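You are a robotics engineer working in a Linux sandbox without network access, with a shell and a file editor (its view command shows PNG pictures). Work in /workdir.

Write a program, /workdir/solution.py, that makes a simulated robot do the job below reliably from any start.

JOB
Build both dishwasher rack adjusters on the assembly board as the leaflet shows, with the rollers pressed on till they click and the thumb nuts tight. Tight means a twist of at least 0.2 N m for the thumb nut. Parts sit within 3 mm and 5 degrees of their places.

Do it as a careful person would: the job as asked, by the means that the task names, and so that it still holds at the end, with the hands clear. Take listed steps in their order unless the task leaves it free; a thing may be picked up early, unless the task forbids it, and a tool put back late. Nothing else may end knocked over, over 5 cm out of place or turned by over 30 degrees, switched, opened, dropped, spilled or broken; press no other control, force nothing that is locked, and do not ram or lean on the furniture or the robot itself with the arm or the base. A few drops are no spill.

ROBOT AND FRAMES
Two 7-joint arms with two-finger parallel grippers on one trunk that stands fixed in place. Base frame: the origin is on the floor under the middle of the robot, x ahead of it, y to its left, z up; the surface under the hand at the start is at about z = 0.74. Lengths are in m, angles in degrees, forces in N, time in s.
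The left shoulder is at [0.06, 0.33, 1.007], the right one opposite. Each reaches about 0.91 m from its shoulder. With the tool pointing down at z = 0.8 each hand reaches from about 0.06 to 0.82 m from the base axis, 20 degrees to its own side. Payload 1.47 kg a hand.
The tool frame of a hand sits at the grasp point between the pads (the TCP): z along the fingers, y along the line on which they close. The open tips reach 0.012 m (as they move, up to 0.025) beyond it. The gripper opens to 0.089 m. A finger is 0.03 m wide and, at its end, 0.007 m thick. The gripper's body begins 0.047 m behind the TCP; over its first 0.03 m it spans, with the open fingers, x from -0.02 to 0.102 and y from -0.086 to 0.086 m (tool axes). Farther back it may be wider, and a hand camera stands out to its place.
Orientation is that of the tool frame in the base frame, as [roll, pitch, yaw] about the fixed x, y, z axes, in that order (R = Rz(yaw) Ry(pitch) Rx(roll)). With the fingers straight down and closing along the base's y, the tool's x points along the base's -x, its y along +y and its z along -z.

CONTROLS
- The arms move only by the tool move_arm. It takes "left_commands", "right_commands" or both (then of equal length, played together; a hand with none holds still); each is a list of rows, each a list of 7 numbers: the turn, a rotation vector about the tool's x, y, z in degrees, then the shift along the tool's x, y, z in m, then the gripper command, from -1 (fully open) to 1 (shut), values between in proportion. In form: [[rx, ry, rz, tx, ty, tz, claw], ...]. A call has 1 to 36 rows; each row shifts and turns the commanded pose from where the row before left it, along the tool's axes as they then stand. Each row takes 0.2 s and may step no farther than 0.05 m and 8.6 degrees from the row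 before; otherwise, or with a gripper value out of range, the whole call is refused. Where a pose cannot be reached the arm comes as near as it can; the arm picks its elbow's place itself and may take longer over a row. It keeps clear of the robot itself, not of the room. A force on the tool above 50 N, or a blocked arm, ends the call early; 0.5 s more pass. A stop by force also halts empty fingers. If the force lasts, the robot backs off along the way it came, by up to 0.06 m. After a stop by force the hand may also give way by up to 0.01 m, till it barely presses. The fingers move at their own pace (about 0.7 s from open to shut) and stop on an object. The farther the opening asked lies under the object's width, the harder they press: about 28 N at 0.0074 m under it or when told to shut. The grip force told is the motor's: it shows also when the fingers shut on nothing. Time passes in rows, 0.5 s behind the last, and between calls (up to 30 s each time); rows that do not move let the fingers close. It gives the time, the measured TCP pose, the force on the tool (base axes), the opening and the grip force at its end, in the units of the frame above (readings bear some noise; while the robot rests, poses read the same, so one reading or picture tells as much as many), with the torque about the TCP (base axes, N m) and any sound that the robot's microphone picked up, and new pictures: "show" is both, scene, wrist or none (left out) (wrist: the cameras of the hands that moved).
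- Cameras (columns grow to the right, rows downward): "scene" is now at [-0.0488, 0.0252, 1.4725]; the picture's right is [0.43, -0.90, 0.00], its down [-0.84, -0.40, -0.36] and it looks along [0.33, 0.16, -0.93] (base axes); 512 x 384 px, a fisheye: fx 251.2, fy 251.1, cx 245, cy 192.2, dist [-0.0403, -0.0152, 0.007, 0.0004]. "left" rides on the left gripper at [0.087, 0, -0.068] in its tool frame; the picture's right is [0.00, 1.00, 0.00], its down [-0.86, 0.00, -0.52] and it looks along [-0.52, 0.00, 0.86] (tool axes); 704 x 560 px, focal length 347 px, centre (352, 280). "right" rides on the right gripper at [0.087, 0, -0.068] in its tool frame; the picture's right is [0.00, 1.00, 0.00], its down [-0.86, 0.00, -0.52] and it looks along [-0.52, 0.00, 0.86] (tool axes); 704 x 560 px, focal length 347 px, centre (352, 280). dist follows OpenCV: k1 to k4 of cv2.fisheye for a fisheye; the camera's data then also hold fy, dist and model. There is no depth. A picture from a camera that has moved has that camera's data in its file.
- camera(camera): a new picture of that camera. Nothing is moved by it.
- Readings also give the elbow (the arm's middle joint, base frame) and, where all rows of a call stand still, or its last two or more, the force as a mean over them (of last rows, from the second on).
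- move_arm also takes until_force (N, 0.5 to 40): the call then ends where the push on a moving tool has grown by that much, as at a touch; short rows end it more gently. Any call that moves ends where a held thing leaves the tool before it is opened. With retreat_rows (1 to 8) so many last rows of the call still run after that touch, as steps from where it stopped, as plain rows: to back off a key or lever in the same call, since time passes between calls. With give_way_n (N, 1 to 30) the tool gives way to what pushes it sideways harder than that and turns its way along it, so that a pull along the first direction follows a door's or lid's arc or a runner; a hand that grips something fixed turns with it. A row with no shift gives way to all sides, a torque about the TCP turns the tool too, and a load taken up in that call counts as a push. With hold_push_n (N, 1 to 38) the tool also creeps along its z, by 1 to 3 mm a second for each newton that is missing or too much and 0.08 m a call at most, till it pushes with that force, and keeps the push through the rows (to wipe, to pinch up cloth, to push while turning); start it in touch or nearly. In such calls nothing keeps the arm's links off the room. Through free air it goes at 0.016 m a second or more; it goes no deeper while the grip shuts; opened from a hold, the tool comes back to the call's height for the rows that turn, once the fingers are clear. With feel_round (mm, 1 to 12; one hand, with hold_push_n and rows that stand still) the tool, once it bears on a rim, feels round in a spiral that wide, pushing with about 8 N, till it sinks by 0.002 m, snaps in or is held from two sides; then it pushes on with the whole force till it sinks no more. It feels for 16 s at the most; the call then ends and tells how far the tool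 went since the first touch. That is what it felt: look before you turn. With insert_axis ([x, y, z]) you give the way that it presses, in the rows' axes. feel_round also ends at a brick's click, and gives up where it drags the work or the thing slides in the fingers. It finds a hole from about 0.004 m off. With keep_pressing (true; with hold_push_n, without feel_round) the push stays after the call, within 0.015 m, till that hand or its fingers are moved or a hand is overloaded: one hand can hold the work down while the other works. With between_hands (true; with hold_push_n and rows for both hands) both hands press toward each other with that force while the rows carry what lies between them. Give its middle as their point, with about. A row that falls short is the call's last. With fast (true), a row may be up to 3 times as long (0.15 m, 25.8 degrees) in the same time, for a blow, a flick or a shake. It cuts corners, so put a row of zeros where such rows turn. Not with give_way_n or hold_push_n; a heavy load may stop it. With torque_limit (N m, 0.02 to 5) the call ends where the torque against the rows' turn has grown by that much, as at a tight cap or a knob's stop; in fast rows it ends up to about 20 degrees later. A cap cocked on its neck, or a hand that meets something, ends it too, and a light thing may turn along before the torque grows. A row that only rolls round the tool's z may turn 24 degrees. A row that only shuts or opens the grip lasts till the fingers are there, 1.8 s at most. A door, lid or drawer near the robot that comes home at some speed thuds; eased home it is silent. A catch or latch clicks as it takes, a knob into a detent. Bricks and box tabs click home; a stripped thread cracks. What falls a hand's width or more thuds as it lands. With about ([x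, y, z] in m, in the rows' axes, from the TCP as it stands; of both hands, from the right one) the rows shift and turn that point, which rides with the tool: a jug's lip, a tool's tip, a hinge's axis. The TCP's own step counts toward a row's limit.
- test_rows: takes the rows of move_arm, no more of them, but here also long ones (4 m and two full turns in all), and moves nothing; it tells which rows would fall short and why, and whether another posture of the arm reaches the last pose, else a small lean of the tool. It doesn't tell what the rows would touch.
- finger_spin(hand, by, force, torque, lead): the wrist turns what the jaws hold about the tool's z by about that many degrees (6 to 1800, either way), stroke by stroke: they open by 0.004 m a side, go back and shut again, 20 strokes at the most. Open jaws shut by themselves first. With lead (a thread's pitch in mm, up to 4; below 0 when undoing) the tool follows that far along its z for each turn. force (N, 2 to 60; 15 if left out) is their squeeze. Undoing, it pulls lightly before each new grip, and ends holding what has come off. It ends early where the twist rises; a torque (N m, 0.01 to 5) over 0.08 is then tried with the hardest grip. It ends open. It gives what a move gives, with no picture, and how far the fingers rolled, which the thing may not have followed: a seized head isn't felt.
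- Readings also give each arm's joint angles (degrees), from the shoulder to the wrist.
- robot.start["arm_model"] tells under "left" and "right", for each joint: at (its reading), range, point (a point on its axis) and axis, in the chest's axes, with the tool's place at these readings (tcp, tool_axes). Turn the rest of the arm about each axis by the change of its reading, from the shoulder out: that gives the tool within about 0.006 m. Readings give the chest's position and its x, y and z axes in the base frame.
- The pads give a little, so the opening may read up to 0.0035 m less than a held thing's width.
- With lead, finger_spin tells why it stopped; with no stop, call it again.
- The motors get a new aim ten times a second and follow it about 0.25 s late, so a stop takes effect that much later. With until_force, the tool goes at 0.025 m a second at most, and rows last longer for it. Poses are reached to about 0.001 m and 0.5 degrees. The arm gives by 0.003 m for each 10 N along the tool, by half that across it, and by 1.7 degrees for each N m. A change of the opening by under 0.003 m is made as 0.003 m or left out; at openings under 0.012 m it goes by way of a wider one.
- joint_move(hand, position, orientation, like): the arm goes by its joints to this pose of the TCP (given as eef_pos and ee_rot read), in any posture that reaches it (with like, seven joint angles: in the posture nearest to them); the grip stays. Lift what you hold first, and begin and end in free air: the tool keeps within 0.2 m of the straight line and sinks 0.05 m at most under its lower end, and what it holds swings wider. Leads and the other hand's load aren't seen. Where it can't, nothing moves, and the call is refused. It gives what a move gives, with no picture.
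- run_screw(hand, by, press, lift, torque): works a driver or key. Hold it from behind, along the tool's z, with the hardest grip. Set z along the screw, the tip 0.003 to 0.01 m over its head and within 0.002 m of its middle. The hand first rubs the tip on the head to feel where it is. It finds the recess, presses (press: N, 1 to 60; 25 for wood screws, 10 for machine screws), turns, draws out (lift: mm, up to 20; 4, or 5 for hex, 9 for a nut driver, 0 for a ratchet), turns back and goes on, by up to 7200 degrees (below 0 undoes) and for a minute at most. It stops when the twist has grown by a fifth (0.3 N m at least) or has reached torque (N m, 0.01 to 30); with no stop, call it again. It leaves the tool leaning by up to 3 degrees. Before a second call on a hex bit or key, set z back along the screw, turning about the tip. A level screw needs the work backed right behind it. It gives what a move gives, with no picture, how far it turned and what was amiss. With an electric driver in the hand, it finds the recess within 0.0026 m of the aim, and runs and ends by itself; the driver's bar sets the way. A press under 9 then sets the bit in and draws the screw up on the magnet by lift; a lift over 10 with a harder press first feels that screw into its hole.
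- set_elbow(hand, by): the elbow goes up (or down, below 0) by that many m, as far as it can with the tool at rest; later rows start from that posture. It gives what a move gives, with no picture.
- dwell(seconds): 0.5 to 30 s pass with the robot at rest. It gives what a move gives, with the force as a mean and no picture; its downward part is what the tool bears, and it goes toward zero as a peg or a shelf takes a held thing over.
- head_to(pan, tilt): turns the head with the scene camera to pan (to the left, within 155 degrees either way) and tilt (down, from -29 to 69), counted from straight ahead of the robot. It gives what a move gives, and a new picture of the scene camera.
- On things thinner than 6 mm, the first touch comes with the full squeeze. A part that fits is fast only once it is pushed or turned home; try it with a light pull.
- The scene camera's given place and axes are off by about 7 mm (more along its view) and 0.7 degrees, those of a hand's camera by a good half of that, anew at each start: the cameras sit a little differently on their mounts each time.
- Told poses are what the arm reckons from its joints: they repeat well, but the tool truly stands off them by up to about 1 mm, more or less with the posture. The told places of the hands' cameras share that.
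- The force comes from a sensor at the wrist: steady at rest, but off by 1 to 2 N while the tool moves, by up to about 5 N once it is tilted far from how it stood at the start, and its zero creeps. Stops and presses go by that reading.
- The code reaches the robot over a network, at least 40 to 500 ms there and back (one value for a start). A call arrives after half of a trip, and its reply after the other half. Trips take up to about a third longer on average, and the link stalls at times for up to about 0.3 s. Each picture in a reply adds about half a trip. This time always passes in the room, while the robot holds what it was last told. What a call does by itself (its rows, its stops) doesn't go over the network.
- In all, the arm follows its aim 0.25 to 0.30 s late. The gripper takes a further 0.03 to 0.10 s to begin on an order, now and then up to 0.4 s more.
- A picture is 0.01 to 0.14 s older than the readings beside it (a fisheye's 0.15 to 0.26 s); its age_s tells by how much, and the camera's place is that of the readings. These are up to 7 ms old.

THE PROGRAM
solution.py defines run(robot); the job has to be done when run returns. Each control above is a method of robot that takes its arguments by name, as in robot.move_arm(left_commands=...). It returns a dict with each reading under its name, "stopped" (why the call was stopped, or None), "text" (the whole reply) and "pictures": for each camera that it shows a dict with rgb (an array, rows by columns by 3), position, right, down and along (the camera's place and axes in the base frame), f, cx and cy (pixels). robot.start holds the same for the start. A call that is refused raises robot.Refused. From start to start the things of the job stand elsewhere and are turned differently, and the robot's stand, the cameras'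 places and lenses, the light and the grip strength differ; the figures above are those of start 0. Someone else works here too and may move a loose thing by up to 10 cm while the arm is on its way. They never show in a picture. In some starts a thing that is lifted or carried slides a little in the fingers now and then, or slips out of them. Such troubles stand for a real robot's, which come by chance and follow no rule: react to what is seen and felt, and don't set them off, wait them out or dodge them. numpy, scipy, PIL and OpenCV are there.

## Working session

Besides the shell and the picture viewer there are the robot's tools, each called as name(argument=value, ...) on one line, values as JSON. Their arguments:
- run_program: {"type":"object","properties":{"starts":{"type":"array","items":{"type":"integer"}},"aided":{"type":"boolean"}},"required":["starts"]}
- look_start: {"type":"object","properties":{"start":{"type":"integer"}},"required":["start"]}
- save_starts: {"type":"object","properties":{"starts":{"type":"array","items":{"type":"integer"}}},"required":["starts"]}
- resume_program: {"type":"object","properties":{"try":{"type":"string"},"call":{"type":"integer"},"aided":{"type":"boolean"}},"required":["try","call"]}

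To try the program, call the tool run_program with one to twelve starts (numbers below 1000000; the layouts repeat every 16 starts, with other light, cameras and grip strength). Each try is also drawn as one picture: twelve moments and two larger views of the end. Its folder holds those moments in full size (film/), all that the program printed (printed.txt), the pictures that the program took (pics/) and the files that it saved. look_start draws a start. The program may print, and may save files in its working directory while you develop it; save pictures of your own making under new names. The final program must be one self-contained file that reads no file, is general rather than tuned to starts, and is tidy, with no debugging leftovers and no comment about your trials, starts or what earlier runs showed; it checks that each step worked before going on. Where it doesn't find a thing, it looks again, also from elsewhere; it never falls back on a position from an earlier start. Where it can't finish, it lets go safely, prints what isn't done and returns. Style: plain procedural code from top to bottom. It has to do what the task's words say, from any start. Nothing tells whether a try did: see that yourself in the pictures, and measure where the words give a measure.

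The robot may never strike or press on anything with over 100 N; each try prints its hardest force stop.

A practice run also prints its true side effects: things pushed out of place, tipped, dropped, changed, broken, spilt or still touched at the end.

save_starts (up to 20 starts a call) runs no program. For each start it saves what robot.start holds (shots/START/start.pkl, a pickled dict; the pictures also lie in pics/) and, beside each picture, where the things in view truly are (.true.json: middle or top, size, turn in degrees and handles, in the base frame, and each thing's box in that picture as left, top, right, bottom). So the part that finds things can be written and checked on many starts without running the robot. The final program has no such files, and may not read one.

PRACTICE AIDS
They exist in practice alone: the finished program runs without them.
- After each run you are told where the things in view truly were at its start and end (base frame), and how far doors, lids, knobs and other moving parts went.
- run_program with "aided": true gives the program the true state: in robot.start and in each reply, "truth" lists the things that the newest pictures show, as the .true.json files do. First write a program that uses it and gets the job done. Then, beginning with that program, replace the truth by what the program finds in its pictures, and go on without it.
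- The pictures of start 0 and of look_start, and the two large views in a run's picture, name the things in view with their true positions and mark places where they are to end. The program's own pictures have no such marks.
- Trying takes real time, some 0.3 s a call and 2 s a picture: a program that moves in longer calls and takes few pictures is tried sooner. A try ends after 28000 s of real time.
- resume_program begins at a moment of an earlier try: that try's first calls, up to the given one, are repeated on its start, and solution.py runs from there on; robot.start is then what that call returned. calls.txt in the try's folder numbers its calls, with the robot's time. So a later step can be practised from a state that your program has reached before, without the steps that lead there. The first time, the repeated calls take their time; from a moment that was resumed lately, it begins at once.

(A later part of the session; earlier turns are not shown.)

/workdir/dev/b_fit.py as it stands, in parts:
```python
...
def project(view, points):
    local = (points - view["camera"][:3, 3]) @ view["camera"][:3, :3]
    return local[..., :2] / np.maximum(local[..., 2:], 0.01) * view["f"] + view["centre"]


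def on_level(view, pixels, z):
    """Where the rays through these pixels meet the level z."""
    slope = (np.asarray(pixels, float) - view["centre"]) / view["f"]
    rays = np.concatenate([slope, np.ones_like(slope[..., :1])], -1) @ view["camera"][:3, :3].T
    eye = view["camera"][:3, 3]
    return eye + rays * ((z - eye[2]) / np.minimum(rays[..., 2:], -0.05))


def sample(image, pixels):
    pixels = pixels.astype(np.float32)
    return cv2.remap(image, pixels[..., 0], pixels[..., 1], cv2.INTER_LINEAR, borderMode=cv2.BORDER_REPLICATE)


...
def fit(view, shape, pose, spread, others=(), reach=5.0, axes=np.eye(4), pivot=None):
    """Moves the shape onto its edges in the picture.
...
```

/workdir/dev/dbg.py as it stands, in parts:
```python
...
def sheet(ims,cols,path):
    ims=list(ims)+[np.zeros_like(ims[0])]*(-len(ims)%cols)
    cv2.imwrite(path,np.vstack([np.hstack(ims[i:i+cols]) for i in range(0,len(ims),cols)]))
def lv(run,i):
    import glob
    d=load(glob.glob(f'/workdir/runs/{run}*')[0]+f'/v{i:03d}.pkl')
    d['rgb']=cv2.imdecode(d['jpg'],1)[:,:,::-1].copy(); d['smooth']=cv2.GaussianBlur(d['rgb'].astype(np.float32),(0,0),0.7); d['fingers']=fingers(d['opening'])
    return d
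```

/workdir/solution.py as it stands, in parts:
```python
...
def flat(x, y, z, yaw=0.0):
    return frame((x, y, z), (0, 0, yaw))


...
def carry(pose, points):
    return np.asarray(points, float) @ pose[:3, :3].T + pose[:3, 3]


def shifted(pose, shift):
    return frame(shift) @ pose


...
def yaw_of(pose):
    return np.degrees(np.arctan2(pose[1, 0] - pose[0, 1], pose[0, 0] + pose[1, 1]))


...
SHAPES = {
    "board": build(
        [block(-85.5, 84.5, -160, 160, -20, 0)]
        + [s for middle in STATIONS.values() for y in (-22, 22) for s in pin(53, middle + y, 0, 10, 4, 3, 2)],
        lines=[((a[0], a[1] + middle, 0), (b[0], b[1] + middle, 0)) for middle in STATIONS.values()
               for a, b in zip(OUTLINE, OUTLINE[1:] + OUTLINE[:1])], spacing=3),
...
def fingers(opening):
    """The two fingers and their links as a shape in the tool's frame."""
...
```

```bash
cd /workdir; cat dev/d_see.py dev/trace.py dev/z_test.py dev/dbg.py
```

```text
# ---------------------------------------------------------------- finding the board and the trays

DESK_GUESS = 0.74
BOARD_THICKNESS = 0.020
TRAY_FLOOR = 0.004


def colour_mask(view, kind):
    """Which pixels have the colour of this kind of thing."""
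    if "hsv" not in view:
        view["hsv"] = cv2.cvtColor(view["smooth"] / 255, cv2.COLOR_RGB2HSV)
    hue, saturation, value = np.moveaxis(view["hsv"], 2, 0)
    if kind == "board":
        return (hue > 28) & (hue < 60) & (saturation > 0.15) & (saturation < 0.68) & (value > 0.55)
    if kind == "tray":
        return (hue > 75) & (hue < 198) & (saturation > 0.15)


def finger_mask(view):
    mask = np.zeros(view["rgb"].shape[:2], np.uint8)
    for solid in view["fingers"]["solids"]:
        pixels = project(view, carry(view["tool"], solid["corners"]))
        cv2.fillConvexPoly(mask, cv2.convexHull(pixels.astype(np.int32)), 1)
    return mask


def find_slab(views, kind, length, width, z, y_range):
    """The best place for a rectangle of this colour on a map of the desk, and how well it fits (0 to 1)."""
    cell = 0.003
    xs, ys = np.arange(0.3, 1.1, cell), np.arange(-0.9, 0.9, cell)
    grid = np.stack([*np.meshgrid(xs, ys, indexing="ij"), np.full((len(xs), len(ys)), z)], -1)
    votes = np.zeros(grid.shape[:2], np.float32)
    for view in views:
        seen = 1.0 - cv2.dilate(finger_mask(view), np.ones((25, 25), np.uint8))
        seen[[0, -1]] = seen[:, [0, -1]] = 0
        votes += sample(((colour_mask(view, kind) * 2 - 1) * seen).astype(np.float32), project(view, grid))
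    votes = np.clip(votes, -1, 1)
    span = np.arange(-0.24, 0.2401, cell)
    across = np.stack(np.meshgrid(span, span, indexing="ij"), -1)
    best = (-1.0, None)
    for yaw in range(-30, 31, 2):
        outside = (np.abs(across @ flat(0, 0, 0, yaw)[:2, :2]) - (length / 2, width / 2)).max(-1)
        pattern = np.select([outside < -0.02, outside < 0, outside < 0.015], [0.3, 1.0, -1.0]).astype(np.float32)
        score = cv2.filter2D(votes, -1, pattern / np.abs(pattern).sum(), borderType=cv2.BORDER_CONSTANT)
        score[:, (ys < y_range[0]) | (ys > y_range[1])] = -1
        row, column = np.unravel_index(score.argmax(), score.shape)
        if score[row, column] > best[0]:
            best = (score[row, column], flat(xs[row], ys[column], z, yaw))
    return best[1], best[0]


def find_board(robot):
    """Looks from more and more places till the board stands out."""
    views = []
    for y in (0.17, 0.0, 0.4):
        for hand in HANDS:
            travel(robot, hand, viewpoint(hand, (0.68, y * SIDE[hand], DESK_GUESS), 0.34, 0, 22), 0.9)
            views.append(look(robot, hand))
            if y < 0.15:
                travel(robot, hand, rest_pose(hand), 0.9)
        board, score = find_slab(views, "board", 0.17, 0.32, DESK_GUESS + BOARD_THICKNESS, (-0.5, 0.5))
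        trace("board", board[:3, 3], yaw_of(board), score)
        if score > 0.55:
            return board, views
    raise RuntimeError("the assembly board is not to be seen")


def calibrate(robot, hand, board):
    """Finds how the hand's camera truly sits, and the board as this arm reckons it, from the printed outlines."""
    arm, shape = ARMS[hand], SHAPES["board"]
    target = carry(board, (-0.01, 0.07 * SIDE[hand], 0))
    for distance in (0.19, 0.23):
        matches = []
        for yaw, tilt in ((75, 5), (0, 40), (0, 0), (-75, 5), (-20, 25)):
            travel(robot, hand, viewpoint(hand, target, distance, yaw * SIDE[hand], tilt), 0.8)
            rest(robot, hand)
            view = look(robot, hand)
            pose, _ = fit(view, shape, board, (5, 5, 3, 0.4, 0.4, 2), reach=16)
            pose, support = fit(view, shape, pose, (3, 3, 3, 0.5, 0.5, 1), reach=5)
            trace("calibration view", hand, support, pose[:3, 3], turn_of(pose), arm["joints"])
            if support > 0.55:
                matches.append((view, *match_edges(view, shape, pose, (), 1.5)))
        if len(matches) < 4:
            continue

        def unpack(values):
            return frame(values[:3] * MM, values[3:6]), board @ flat(*values[6:9] * MM, values[9])

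        def misfit(values):
            correction, pose = unpack(values)
            errors = [values[:6] / ([5] * 3 + [0.5] * 3), values[10:]]
            for (view, points, found, normals, weight), slop in zip(matches, values[10:].reshape(-1, 6)):
                camera = view["told"] @ frame(slop[:3] * 0.15 * MM, slop[3:] * 0.03) @ correction
                error = ((project(dict(view, camera=camera), carry(pose, points)) - found) * normals).sum(1)
                errors.append(np.arcsinh(error * weight * 2) / 2)
            return np.concatenate(errors)

        result = least_squares(misfit, np.zeros(10 + 6 * len(matches)), x_scale="jac")
        trace("calibration", hand, result.x[:10], np.abs(result.x[10:]).max(), np.median(np.abs(result.fun)))
        if np.median(np.abs(result.fun)) < 0.4:
            arm["correction"], arm["board"] = unpack(result.x)
            return
    raise RuntimeError("the %s camera can't make out the board's outlines" % hand)


import pickle as _pk
np.set_printoptions(precision=4, suppress=True, linewidth=200)
_look = look
_take = take_readings
_N = [0, 0.0]
def take_readings(reply):
    _N[1] = reply['time_s']
    return _take(reply)
def trace(*a):
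    print('[%.0f|%d]' % (_N[1], _N[0]), *[round(float(x), 4) if isinstance(x, (float, np.floating)) else x for x in a], flush=True)
def look(robot, hand):
    v = _look(robot, hand)
    _N[0] += 1
    d = {k: v[k] for k in ('f', 'centre', 'hand', 'told', 'camera', 'tool')}
    d['opening'] = ARMS[hand]['opening']; d['time'] = _N[1]
    d['jpg'] = cv2.imencode('.jpg', v['rgb'][:, :, ::-1], [cv2.IMWRITE_JPEG_QUALITY, 97, cv2.IMWRITE_JPEG_SAMPLING_FACTOR, cv2.IMWRITE_JPEG_SAMPLING_FACTOR_444])[1]
    d['ARMS'] = ARMS; d['WORLD'] = WORLD
    _pk.dump(d, open('v%03d.pkl' % _N[0], 'wb'))
    return v


def run(robot):
    for hand in HANDS:
        ARMS[hand] = {"claw": -1.0, "correction": np.eye(4)}
    take_readings(robot.start)
    for hand, arm in ARMS.items():
        arm["aim"] = arm["pose"]
        arm["mount"] = inverse(arm["pose"]) @ told_camera(robot.start["pictures"][hand])
    for hand in HANDS:
        take_posture(robot, hand)
        trace(hand, ARMS[hand]['joints'], ARMS[hand]['pose'][:3, 3])
        v = look(robot, hand)
        trace('mount check', (inverse(ARMS[hand]['pose']) @ v['tool'])[:3, 3] * 1000, turn_of(inverse(ARMS[hand]['pose']) @ v['tool']))
    board, views = find_board(robot)
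    travel(robot, 'right', rest_pose('right'), 0.9)
    for hand in HANDS:
        calibrate(robot, hand, board)
        b = ARMS[hand]['board']
        trace(hand, b[:3, 3], yaw_of(b))
        for dx in (0.055, -0.085):
            travel(robot, hand, viewpoint(hand, b[:3, 3] + (dx, 0.31 * SIDE[hand], -0.016), 0.22, 0, 25), 0.85)
            look(robot, hand)
            trace(hand, ARMS[hand]['joints'], ARMS[hand]['pose'][:3, 3])
        travel(robot, hand, rest_pose(hand), 0.9)
import pickle
def load(p): return pickle.load(open(p,'rb'))
def mkview(pic, opening=0.0887, mount=None):
    cam=np.eye(4); cam[:3,:3]=Rotation.from_matrix(np.stack([pic['right'],pic['down'],pic['along']],1)).as_matrix(); cam[:3,3]=pic['position']
    if mount is None:
        mount=np.eye(4); mount[:3,:3]=Rotation.from_matrix(np.array([[0,1,0],[-.8556,0,-.5177],[-.5177,0,.8556]]).T).as_matrix(); mount[:3,3]=[0.0875,0,-0.068]
        mount=mount@frame([0.0009,0.0019,0.00265],[-.17,.04,.1])
    return dict(camera=cam,f=pic['f'],centre=np.array([pic['cx'],pic['cy']]),rgb=pic['rgb'],smooth=cv2.GaussianBlur(pic['rgb'].astype(np.float32),(0,0),0.7),tool=cam@inverse(mount),fingers=fingers(opening))
def overlay(view, items, others=(), size=500, margin=20, crop=True, hull=False):
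    px=[visible_edges(view,s,p,others)[1] for s,p in items]
    allp=np.vstack(px) if px else np.zeros((0,2))
    if len(allp)==0 or not crop: c=view['centre'];h=352
    else:
        c=(allp.min(0)+allp.max(0))/2;h=(allp.max(0)-allp.min(0)).max()/2+margin
    k=size/2/h
    M=np.array([[k,0,size/2-k*c[0]],[0,k,size/2-k*c[1]]])
    im=cv2.warpAffine(view['rgb'][:,:,::-1],M,(size,size),flags=cv2.INTER_CUBIC)
    for j,P in enumerate(px):
        for p in P@M[:,:2].T+M[:,2]: cv2.circle(im,(int(p[0]*16),int(p[1]*16)),16,[(255,0,255),(0,255,0),(0,255,255),(255,255,0)][j%4],-1,cv2.LINE_AA,4)
    if hull:
        for s in view['fingers']['solids']:
            P=project(view,carry(view['tool'],s['corners']))@M[:,:2].T+M[:,2]
            cv2.polylines(im,[cv2.convexHull(P.astype(np.int32))],True,(0,0,255),1)
    return im
def sheet(ims,cols,path):
    ims=list(ims)+[np.zeros_like(ims[0])]*(-len(ims)%cols)
    cv2.imwrite(path,np.vstack([np.hstack(ims[i:i+cols]) for i in range(0,len(ims),cols)]))
def lv(run,i):
    import glob
    d=load(glob.glob(f'/workdir/runs/{run}*')[0]+f'/v{i:03d}.pkl')
    d['rgb']=cv2.imdecode(d['jpg'],1)[:,:,::-1].copy(); d['smooth']=cv2.GaussianBlur(d['rgb'].astype(np.float32),(0,0),0.7); d['fingers']=fingers(d['opening'])
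    return d
```

```bash
cd /workdir/dev; cat > /tmp/a.py <<'E'
for f in ('a_geom','b_fit','dbg'): exec(open(f+'.py').read())
ims=[]
for s in (0,7,14):
    for i in (17,18):
        v=lv(f'005_start{s}' if s!=1 else '005_start1/',i); ims.append(v['rgb'][:,:,::-1])
sheet(ims,2,'/tmp/s.png')
E
python /tmp/a.py; ls /workdir/start0/pics /workdir/shots/0 /workdir/pics
```

```text
/workdir/pics:
all_left.png
all_right.png
all_scene.png
leaf0.png
leaf1.png
leaf2.png
leaf3.png
leaf4.png
leaf5.png
m.png
m0.png
m1.png
m2.png

/workdir/shots/0:
pics
start.pkl

/workdir/start0/pics:
000_left.json
000_left.png
000_right.json
000_right.png
000_scene.json
000_scene.png
```

View /tmp/s.png

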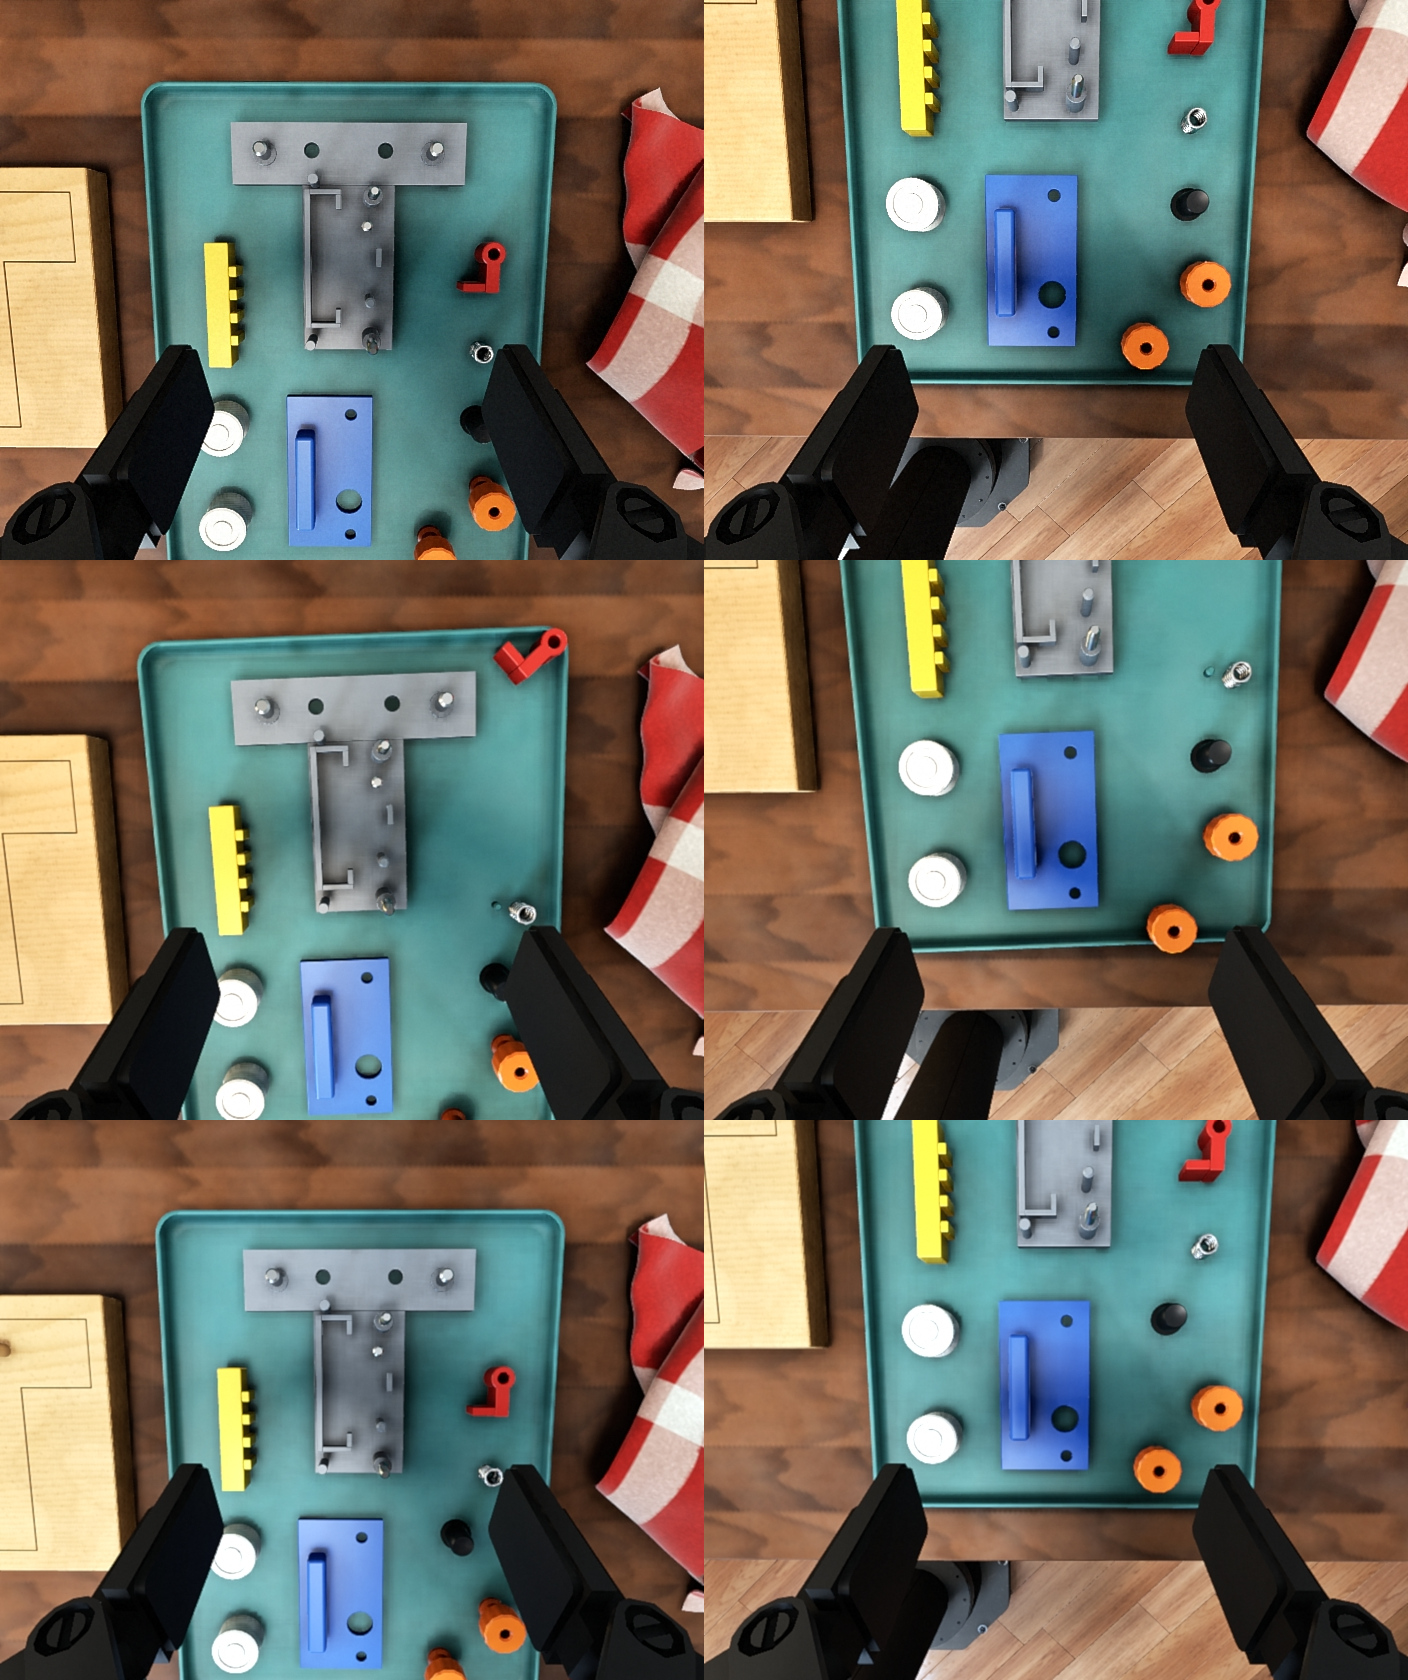

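```bash
cd /workdir/dev; sed -i "s#glob.glob(f'/workdir/runs/{run}\*')\[0\]#sorted(glob.glob(f'/workdir/runs/{run}*'),key=len)[0]#" dbg.py; cat > /tmp/a.py <<'E'
for f in ('a_geom','b_fit','dbg'): exec(open(f+'.py').read())
ims=[]
for s in (0,7,14):
    for i in (10,11):
        v=lv(f'005_start{s}',i); ims.append(v['rgb'][:,:,::-1])
sheet(ims,2,'/tmp/s.png')
E
python /tmp/a.py
```

```text
(no output)
```

View /tmp/s.png

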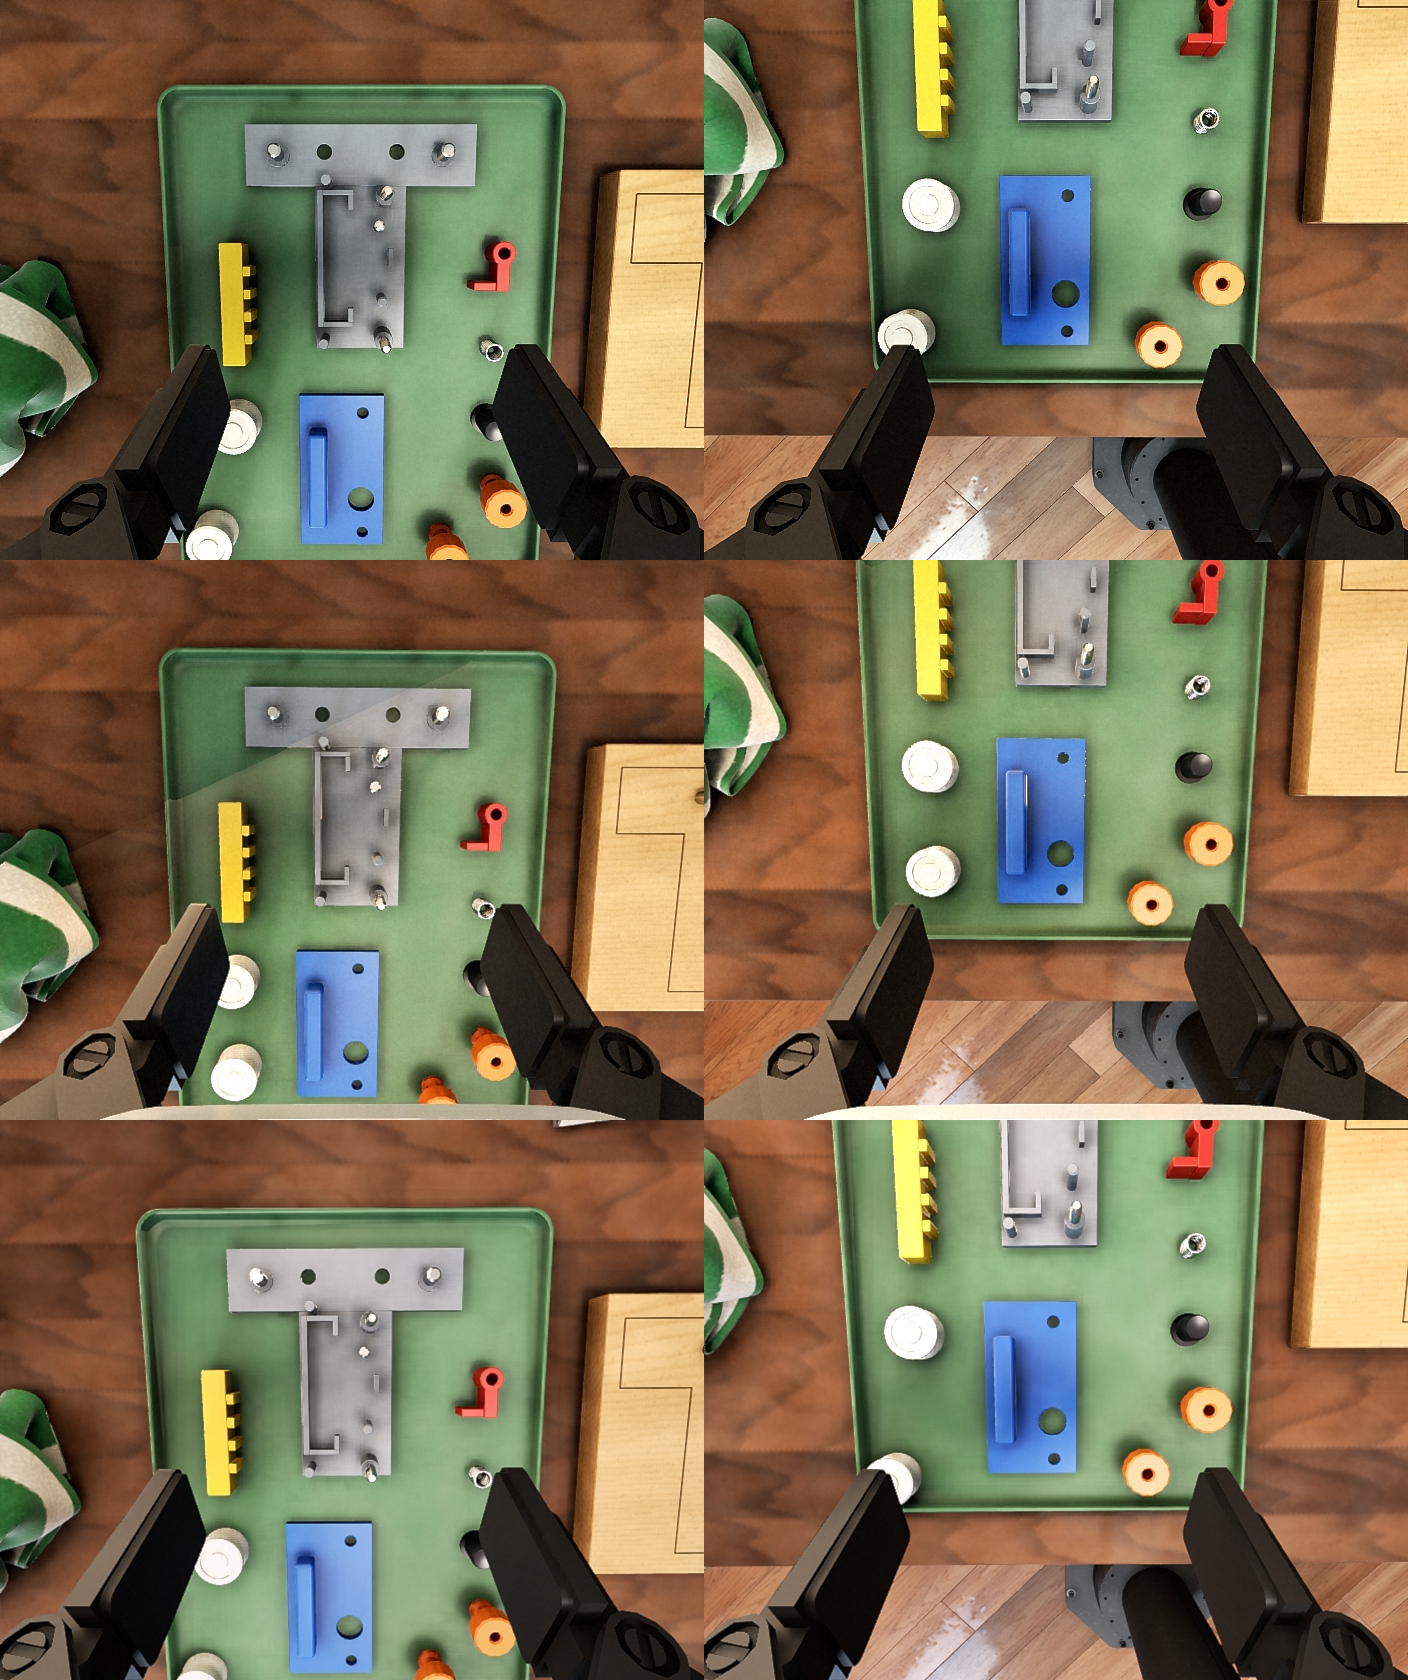

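```bash
cd /workdir/dev; cat > d_see.py <<'E'


# ---------------------------------------------------------------- finding things in pictures

# Ranges of hue (degrees), saturation and value; a kind may have several.
COLOURS = {
    "board": [(28, 60, 0.15, 0.68, 0.55, 1)],
    "tray": [(75, 198, 0.15, 1, 0, 1)],
    "carrier": [(0, 360, 0, 0.17, 0.2, 1), (200, 280, 0, 0.32, 0.15, 1)],
    "roller": [(0, 360, 0, 0.2, 0.6, 1), (0, 360, 0, 0.14, 0.35, 1)],
    "slider": [(42, 68, 0.55, 1, 0.3, 1)],
    "pawl": [(340, 371, 0.5, 1, 0.2, 1)],
    "spring": [(0, 360, 0, 0.24, 0.15, 1)],
    "button": [(0, 360, 0, 0.3, 0, 0.62), (0, 360, 0, 1, 0, 0.14)],
    "cover": [(203, 240, 0.38, 1, 0.2, 1)],
    "nut": [(12, 42, 0.74, 1, 0.35, 1), (14, 42, 0.48, 1, 0.88, 1)],
}
ROUND = ("roller", "spring", "button", "nut")


def colour_mask(view, kind):
    """Which pixels have the colour of this kind of thing."""
    hue, saturation, value = np.moveaxis(view["hsv"], 2, 0)
    mask = np.zeros(hue.shape, bool)
    for h0, h1, s0, s1, v0, v1 in COLOURS[kind]:
        mask |= ((hue - h0) % 360 <= h1 - h0) & (saturation >= s0) & (saturation <= s1) & (value >= v0) & (value <= v1)
    size = 7 if kind == "spring" else 3
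    return cv2.morphologyEx(mask.astype(np.uint8), cv2.MORPH_CLOSE, np.ones((size, size), np.uint8))


def silhouette(view, shape, pose):
    mask = np.zeros(np.round(2 * view["centre"][::-1]).astype(int), np.uint8)
    for solid in shape["solids"]:
        pixels = np.clip(project(view, carry(pose, solid["corners"])), -3000, 3000)
        cv2.fillConvexPoly(mask, cv2.convexHull(np.round(pixels * 8).astype(np.int32)), 1, shift=3)
    return mask


def grown(mask, pixels):
    return cv2.dilate(mask, cv2.getStructuringElement(cv2.MORPH_ELLIPSE, (2 * pixels + 1,) * 2))


def colour_votes(view, kind, others=()):
    """1 where the picture has the kind's colour, -1 where not, 0 where fingers or other things are in the way."""
    covered = grown(silhouette(view, view["fingers"], view["tool"]), 3)
    for shape, pose in others:
        covered |= silhouette(view, shape, pose)
    covered[[0, -1]] = covered[:, [0, -1]] = 1
    return (2 * colour_mask(view, kind).astype(np.float32) - 1) * (1 - covered)


def window(view, votes, point, radius):
    """A small picture of the votes round a point, and a view that goes with it."""
    distance = np.linalg.norm(point - view["camera"][:3, 3])
    scale = min(1.0, 60 * distance / (radius * view["f"]))
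    middle = project(view, point)
    pixels = (np.stack(np.meshgrid(np.arange(160), np.arange(160)), -1) - 80) / scale + middle
    return sample(votes, pixels), dict(view, f=view["f"] * scale, centre=np.array([80.0, 80.0]),
                                       offset=(view["centre"] - middle) * scale), scale


def pattern(view, shape, pose):
    """Weights that score 1 where the colour fills the shape's outline and ends there."""
    inside = silhouette(view, shape, pose)
    ring = grown(inside, 3) - inside
    return (0.6 * inside / max(inside.sum(), 1) - 0.4 * ring / max(ring.sum(), 1)).astype(np.float32)


def spot(view, kind, z, others=(), rests=(np.eye(4),)):
    """The things of this kind that lie on the level z in the picture: (score, pose), the best first."""
    shape, votes = SHAPES[kind], colour_votes(view, kind, others)
    middle = shape["corners"].mean(0)
    _, _, stats, centres = cv2.connectedComponentsWithStats((votes > 0).astype(np.uint8))
    found = []
    for area, centre in zip(stats[1:, 4], centres[1:]):
        if area < 40:
            continue
        point = on_level(view, centre, z + shape["height"] / 2)
        expected = silhouette(view, shape, flat(*point[:2], z)).sum()
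        if not 0.25 * expected < area < 3 * expected:
            continue
        for _ in range(1 + (area > 1.4 * expected)):
            picture, small, scale = window(view, votes, point, 2 * shape["radius"])
            best = (0.0, None)
            for rest in rests:
                for yaw in (0,) if kind in ROUND and abs(rest[2, 2]) > 0.99 else range(0, 360, 10):
                    pose = flat(0, 0, z, yaw) @ rest
                    pose = shifted(pose, (point - carry(pose, middle)) * (1, 1, 0))
                    score = cv2.filter2D(picture, -1, pattern(small, shape, pose), borderType=cv2.BORDER_CONSTANT)
                    _, top, _, at = cv2.minMaxLoc(score[40:121, 40:121])
                    if top > best[0]:
                        moved = on_level(view, project(view, point) + (np.array(at) - 40) / scale, point[2])
                        best = (top, shifted(pose, moved - point))
            if best[0] < 0.3:
                break
            pose, support = fit(view, shape, best[1], (4, 4, 0.1, 0.05, 0.05, 0.01 if kind in ROUND else 6), others,
                                reach=3 + 1.5 / scale)
            found.append((best[0], support, float(np.sum(pattern(view, shape, pose) * votes)), pose))
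            votes = votes * (1 - silhouette(view, shape, pose))
    return sorted(found, key=lambda item: -item[0])
E
python - <<'E'
s=open('/workdir/dev/b_fit.py').read()
s=s.replace('''np.maximum(local[..., 2:], 0.01) * view["f"] + view["centre"]''','''np.maximum(local[..., 2:], 0.01) * view["f"] + view["centre"] + view.get("offset", 0)''')
open('/workdir/dev/b_fit.py','w').write(s)
s=open('/workdir/dev/dbg.py').read()
s=s.replace("d['fingers']=fingers(d['opening'])","d['fingers']=fingers(d['opening']); d['hsv']=cv2.cvtColor(d['smooth']/255,cv2.COLOR_RGB2HSV)")
open('/workdir/dev/dbg.py','w').write(s)
E
git -C /workdir status 2>/dev/null | head -1; cp /workdir/solution.py /workdir/dev/old_solution_005.txt
cat > /tmp/a.py <<'E'
for f in ('a_geom','b_fit','d_see','dbg'): exec(open(f+'.py').read())
import time
for s in (0,7,14):
  for i in (10,11,17,18):
    v=lv(f'005_start{s}',i); z=v['ARMS'][v['hand']]['board'][2,3]-0.016
    t=time.time(); out=[]
    for k in ('carrier','cover','slider','pawl','roller','nut','button','spring'):
        out.append(k[:3]+':'+' '.join('%.2f/%.2f/%.2f(%.3f,%.3f%s)'%(a,b,c,p[0,3],p[1,3],'' if k in ROUND else ',%.0f'%yaw_of(p)) for a,b,c,p in spot(v,k,z) if c>0.35))
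    print(s,i,'%.1fs'%(time.time()-t),' | '.join(out))
E
python /tmp/a.py
```

```text
0 10 2.1s car:0.89/0.87/0.93(0.735,0.325,-0) | cov:0.87/0.89/0.91(0.580,0.337,-0) | sli:0.71/0.98/0.73(0.695,0.403,-0) | paw:0.66/0.92/0.67(0.727,0.239,-0) | rol:0.47/0.86/0.45(0.615,0.405) 0.33/0.27/0.53(0.685,0.547) | nut:0.61/0.94/0.62(0.570,0.235) 0.45/0.88/0.74(0.532,0.269) | but:0.56/0.43/0.48(0.789,0.271) | spr:0.57/0.37/0.51(0.561,0.324) 0.55/0.33/0.55(0.641,0.509) 0.48/0.38/0.56(0.591,0.558) 0.46/0.40/0.44(0.534,0.415) 0.43/0.28/0.41(0.673,0.532)
0 11 1.6s car:0.33/0.67/0.85(0.731,0.325,-0) | cov:0.91/0.60/0.90(0.581,0.337,180) | sli:0.76/0.95/0.87(0.696,0.403,-0) | paw:0.64/0.95/0.78(0.727,0.238,-0) | rol:0.91/0.89/0.94(0.616,0.405) 0.59/0.90/0.58(0.536,0.424) 0.48/0.25/0.46(0.424,0.278) 0.41/0.38/0.47(0.394,0.388) | nut:0.58/0.93/0.59(0.570,0.235) | but:0.46/0.49/0.38(0.619,0.242) 0.45/0.15/0.46(0.615,0.226) 0.40/0.26/0.40(0.455,0.329) | spr:0.84/0.92/0.88(0.666,0.240) 0.65/0.47/0.60(0.618,0.235)
0 17 2.2s car:0.88/0.83/0.94(0.736,-0.296,0) | cov:0.73/0.79/0.69(0.580,-0.284,-0) | sli:0.38/0.73/0.36(0.695,-0.218,180) | paw:0.68/0.95/0.69(0.727,-0.382,1) 0.46/0.27/0.38(0.616,-0.506,-127) 0.46/0.23/0.52(0.646,-0.510,158) | rol:0.72/0.74/0.66(0.550,-0.216) 0.53/0.26/0.58(0.706,-0.497) 0.48/0.87/0.44(0.615,-0.216) | nut:0.59/0.92/0.59(0.570,-0.387) 0.32/0.97/0.56(0.532,-0.353) | but:0.54/0.68/0.54(0.617,-0.381) 0.45/0.35/0.38(0.790,-0.247) 0.40/0.32/0.40(0.754,-0.315) 0.40/0.30/0.35(0.679,-0.232) | spr:0.68/0.89/0.69(0.665,-0.381) 0.47/0.16/0.43(0.797,-0.234) 0.44/0.27/0.47(0.773,-0.233)
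0 18 2.2s car:0.32/0.92/0.96(0.736,-0.296,0) | cov:0.92/0.62/0.77(0.581,-0.284,-180) | sli:0.65/0.91/0.78(0.695,-0.218,0) | paw:0.70/0.90/0.84(0.727,-0.382,-0) 0.46/0.25/0.46(0.627,-0.502,-121) | rol:0.88/0.88/0.88(0.615,-0.216) 0.81/0.89/0.76(0.550,-0.216) 0.46/0.33/0.45(0.423,-0.255) 0.46/0.20/0.43(0.657,-0.475) 0.44/0.16/0.41(0.681,-0.478) | nut:0.84/0.94/0.82(0.533,-0.352) 0.81/0.98/0.82(0.570,-0.386) | but:0.89/0.79/0.83(0.617,-0.381) | spr:0.83/0.89/0.85(0.666,-0.381) 0.79/0.49/0.75(0.619,-0.385)
7 10 1.6s car:0.89/0.86/0.91(0.744,0.395,-0) | cov:0.80/0.79/0.84(0.589,0.408,-0) | sli:0.74/0.93/0.73(0.704,0.473,-0) | paw:0.72/0.93/0.73(0.735,0.309,-0) | rol:0.53/0.72/0.52(0.559,0.476) 0.46/0.48/0.41(0.617,0.479) | nut:0.61/0.87/0.61(0.578,0.305) | but:0.56/0.22/0.47(0.741,0.494) 0.49/0.16/0.36(0.567,0.322) 0.49/0.42/0.39(0.796,0.341) 0.41/0.42/0.39(0.624,0.610) | spr:0.48/0.86/0.46(0.673,0.311)
7 11 1.4s car:0.35/0.34/0.59(0.712,0.395,-0) | cov:0.90/0.60/0.89(0.590,0.408,180) | sli:0.74/0.93/0.83(0.704,0.473,-0) | paw:0.79/0.91/0.82(0.735,0.309,-0) | rol:0.88/0.88/0.89(0.624,0.476) 0.85/0.86/0.83(0.559,0.476) 0.46/0.23/0.46(0.429,0.327) | nut:0.78/0.96/0.77(0.579,0.306) | but:0.72/0.83/0.69(0.626,0.311) | spr:0.83/0.88/0.89(0.674,0.311) 0.68/0.48/0.63(0.627,0.306)
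7 17 2.0s car:0.88/0.77/0.92(0.741,-0.223,2) | cov:0.76/0.81/0.78(0.586,-0.216,1) | sli: | paw:0.79/0.87/0.84(0.824,-0.330,-47) 0.52/0.30/0.62(0.617,-0.433,-143) 0.37/0.16/0.36(0.697,-0.395,12) | rol:0.64/0.71/0.69(0.554,-0.148) 0.59/0.16/0.58(0.653,-0.401) 0.58/0.83/0.52(0.619,-0.147) 0.34/0.27/0.58(0.707,-0.426) | nut:0.48/0.93/0.47(0.578,-0.318) | but:0.43/0.10/0.40(0.792,-0.249) 0.42/0.31/0.41(0.760,-0.242) | spr:0.59/0.82/0.59(0.670,-0.324) 0.46/0.12/0.35(0.698,-0.425) 0.41/0.19/0.53(0.718,-0.426)
7 18 1.7s car: | cov:0.89/0.57/0.75(0.586,-0.215,-178) | sli:0.65/0.88/0.80(0.698,-0.146,2) | paw:0.38/0.44/0.75(0.628,-0.431,-123) | rol:0.87/0.89/0.84(0.618,-0.146) 0.86/0.91/0.78(0.553,-0.148) 0.43/0.09/0.43(0.659,-0.401) | nut:0.85/0.94/0.83(0.525,-0.286) 0.82/0.94/0.83(0.578,-0.318) | but:0.83/0.76/0.82(0.625,-0.311) | spr:0.89/0.86/0.89(0.670,-0.324) 0.75/0.40/0.77(0.627,-0.316)
14 10 1.9s car:0.89/0.83/0.83(0.738,0.253,-0) | cov:0.84/0.75/0.88(0.583,0.266,-0) | sli:0.68/0.90/0.72(0.698,0.332,-0) | paw:0.76/0.93/0.78(0.729,0.167,-0) | rol:0.64/0.81/0.60(0.617,0.334) 0.35/0.59/0.77(0.528,0.353) | nut:0.75/0.91/0.74(0.572,0.163) 0.39/0.84/0.85(0.535,0.198) | but:0.56/0.16/0.47(0.618,0.312) 0.55/0.44/0.62(0.628,0.464) 0.54/0.31/0.52(0.727,0.234) 0.44/0.26/0.48(0.763,0.215) | spr:0.53/0.35/0.49(0.564,0.253) 0.47/0.00/0.45(0.557,0.327) 0.46/0.47/0.44(0.536,0.345) 0.44/0.28/0.43(0.638,0.441) 0.41/0.15/0.38(0.680,0.459)
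14 11 1.9s car:0.35/0.35/0.58(0.706,0.253,-0) | cov:0.92/0.58/0.86(0.583,0.266,180) | sli: | paw:0.73/0.92/0.84(0.729,0.167,-0) | rol:0.87/0.89/0.87(0.618,0.333) 0.51/0.20/0.48(0.433,0.221) 0.42/0.36/0.44(0.408,0.324) 0.36/0.42/0.38(0.409,0.304) | nut: | but:0.57/0.58/0.38(0.619,0.168) 0.47/0.32/0.47(0.564,0.253) 0.36/0.32/0.40(0.564,0.253) 0.35/0.36/0.37(0.564,0.253) | spr:0.80/0.88/0.82(0.667,0.169) 0.47/0.00/0.48(0.546,0.167) 0.47/0.30/0.41(0.535,0.346) 0.45/0.39/0.42(0.523,0.343)
14 17 2.5s car:0.88/0.77/0.95(0.736,-0.365,0) | cov:0.88/0.55/0.76(0.581,-0.353,180) | sli: | paw:0.79/0.92/0.83(0.728,-0.452,0) 0.38/0.14/0.50(0.659,-0.585,-32) 0.35/0.14/0.35(0.697,-0.536,11) | rol:0.72/0.79/0.71(0.551,-0.285) 0.59/0.83/0.56(0.616,-0.285) 0.48/0.35/0.47(0.682,-0.364) 0.42/0.28/0.49(0.707,-0.566) 0.41/0.12/0.36(0.677,-0.559) 0.37/0.23/0.36(0.696,-0.351) | nut:0.55/0.94/0.54(0.570,-0.456) 0.35/0.91/0.66(0.533,-0.421) | but:0.84/0.81/0.82(0.624,-0.430) 0.59/0.37/0.58(0.789,-0.420) 0.43/0.36/0.43(0.761,-0.371) 0.37/0.32/0.35(0.756,-0.351) | spr:0.44/0.65/0.35(0.665,-0.450)
14 18 2.2s car:0.34/0.31/0.57(0.705,-0.365,-0) | cov:0.92/0.60/0.67(0.582,-0.353,-180) | sli:0.67/0.66/0.58(0.696,-0.288,180) | paw:0.77/0.83/0.85(0.729,-0.452,-0) 0.47/0.33/0.52(0.627,-0.571,-122) | rol:0.84/0.88/0.85(0.616,-0.285) 0.81/0.88/0.76(0.551,-0.285) 0.47/0.15/0.46(0.661,-0.540) 0.33/0.14/0.38(0.684,-0.556) | nut:0.81/0.95/0.82(0.534,-0.421) 0.80/0.98/0.81(0.571,-0.455) | but:0.77/0.75/0.76(0.625,-0.430) 0.56/0.55/0.54(0.678,-0.381) | spr:0.83/0.82/0.85(0.667,-0.450) 0.80/0.51/0.80(0.627,-0.434) 0.35/0.33/0.37(0.641,-0.154)
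```

```bash
cd /workdir/dev; cat > /tmp/a.py <<'E'
for f in ('a_geom','b_fit','d_see','dbg'): exec(open(f+'.py').read())
col={'carrier':(128,128,128),'roller':(255,255,255),'slider':(0,255,255),'pawl':(0,0,255),'button':(255,0,255),'cover':(255,0,0),'nut':(0,140,255)}
ims=[]
for s,i in ((0,11),(14,11),(7,17),(14,17),(0,17),(7,10)):
    v=lv(f'005_start{s}',i)
    im=np.zeros((560,704,3),np.uint8)
    for k,c in col.items(): im[colour_mask(v,k)>0]=c
    ims.append(im)
sheet(ims,2,'/tmp/s.png')
for s,i,pts in ((14,11,[(505,290),(445,350),(228,80)]),(0,11,[(520,275),(455,335),(228,80)]),(7,17,[(228,300)]),(14,17,[(228,300)]),(0,17,[(218,300)])):
    v=lv(f'005_start{s}',i); print(s,i,[(v['rgb'][y,x].tolist(),v['hsv'][y,x].round(2).tolist()) for x,y in pts])
E
python /tmp/a.py
```

```text
14 11 [([72, 8, 0], [4.400000095367432, 0.9700000286102295, 0.2800000011920929]), ([68, 0, 6], [4.900000095367432, 0.9399999976158142, 0.3100000023841858]), ([178, 157, 92], [45.56999969482422, 0.49000000953674316, 0.6700000166893005])]
0 11 [([255, 213, 124], [39.099998474121094, 0.5400000214576721, 0.9900000095367432]), ([255, 221, 158], [40.630001068115234, 0.3700000047683716, 1.0]), ([252, 238, 69], [55.41999816894531, 0.7300000190734863, 0.9900000095367432])]
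7 17 [([255, 250, 106], [58.0, 0.5799999833106995, 1.0])]
14 17 [([255, 255, 121], [60.0, 0.5299999713897705, 1.0])]
0 17 [([252, 238, 103], [54.25, 0.5899999737739563, 0.9900000095367432])]
```

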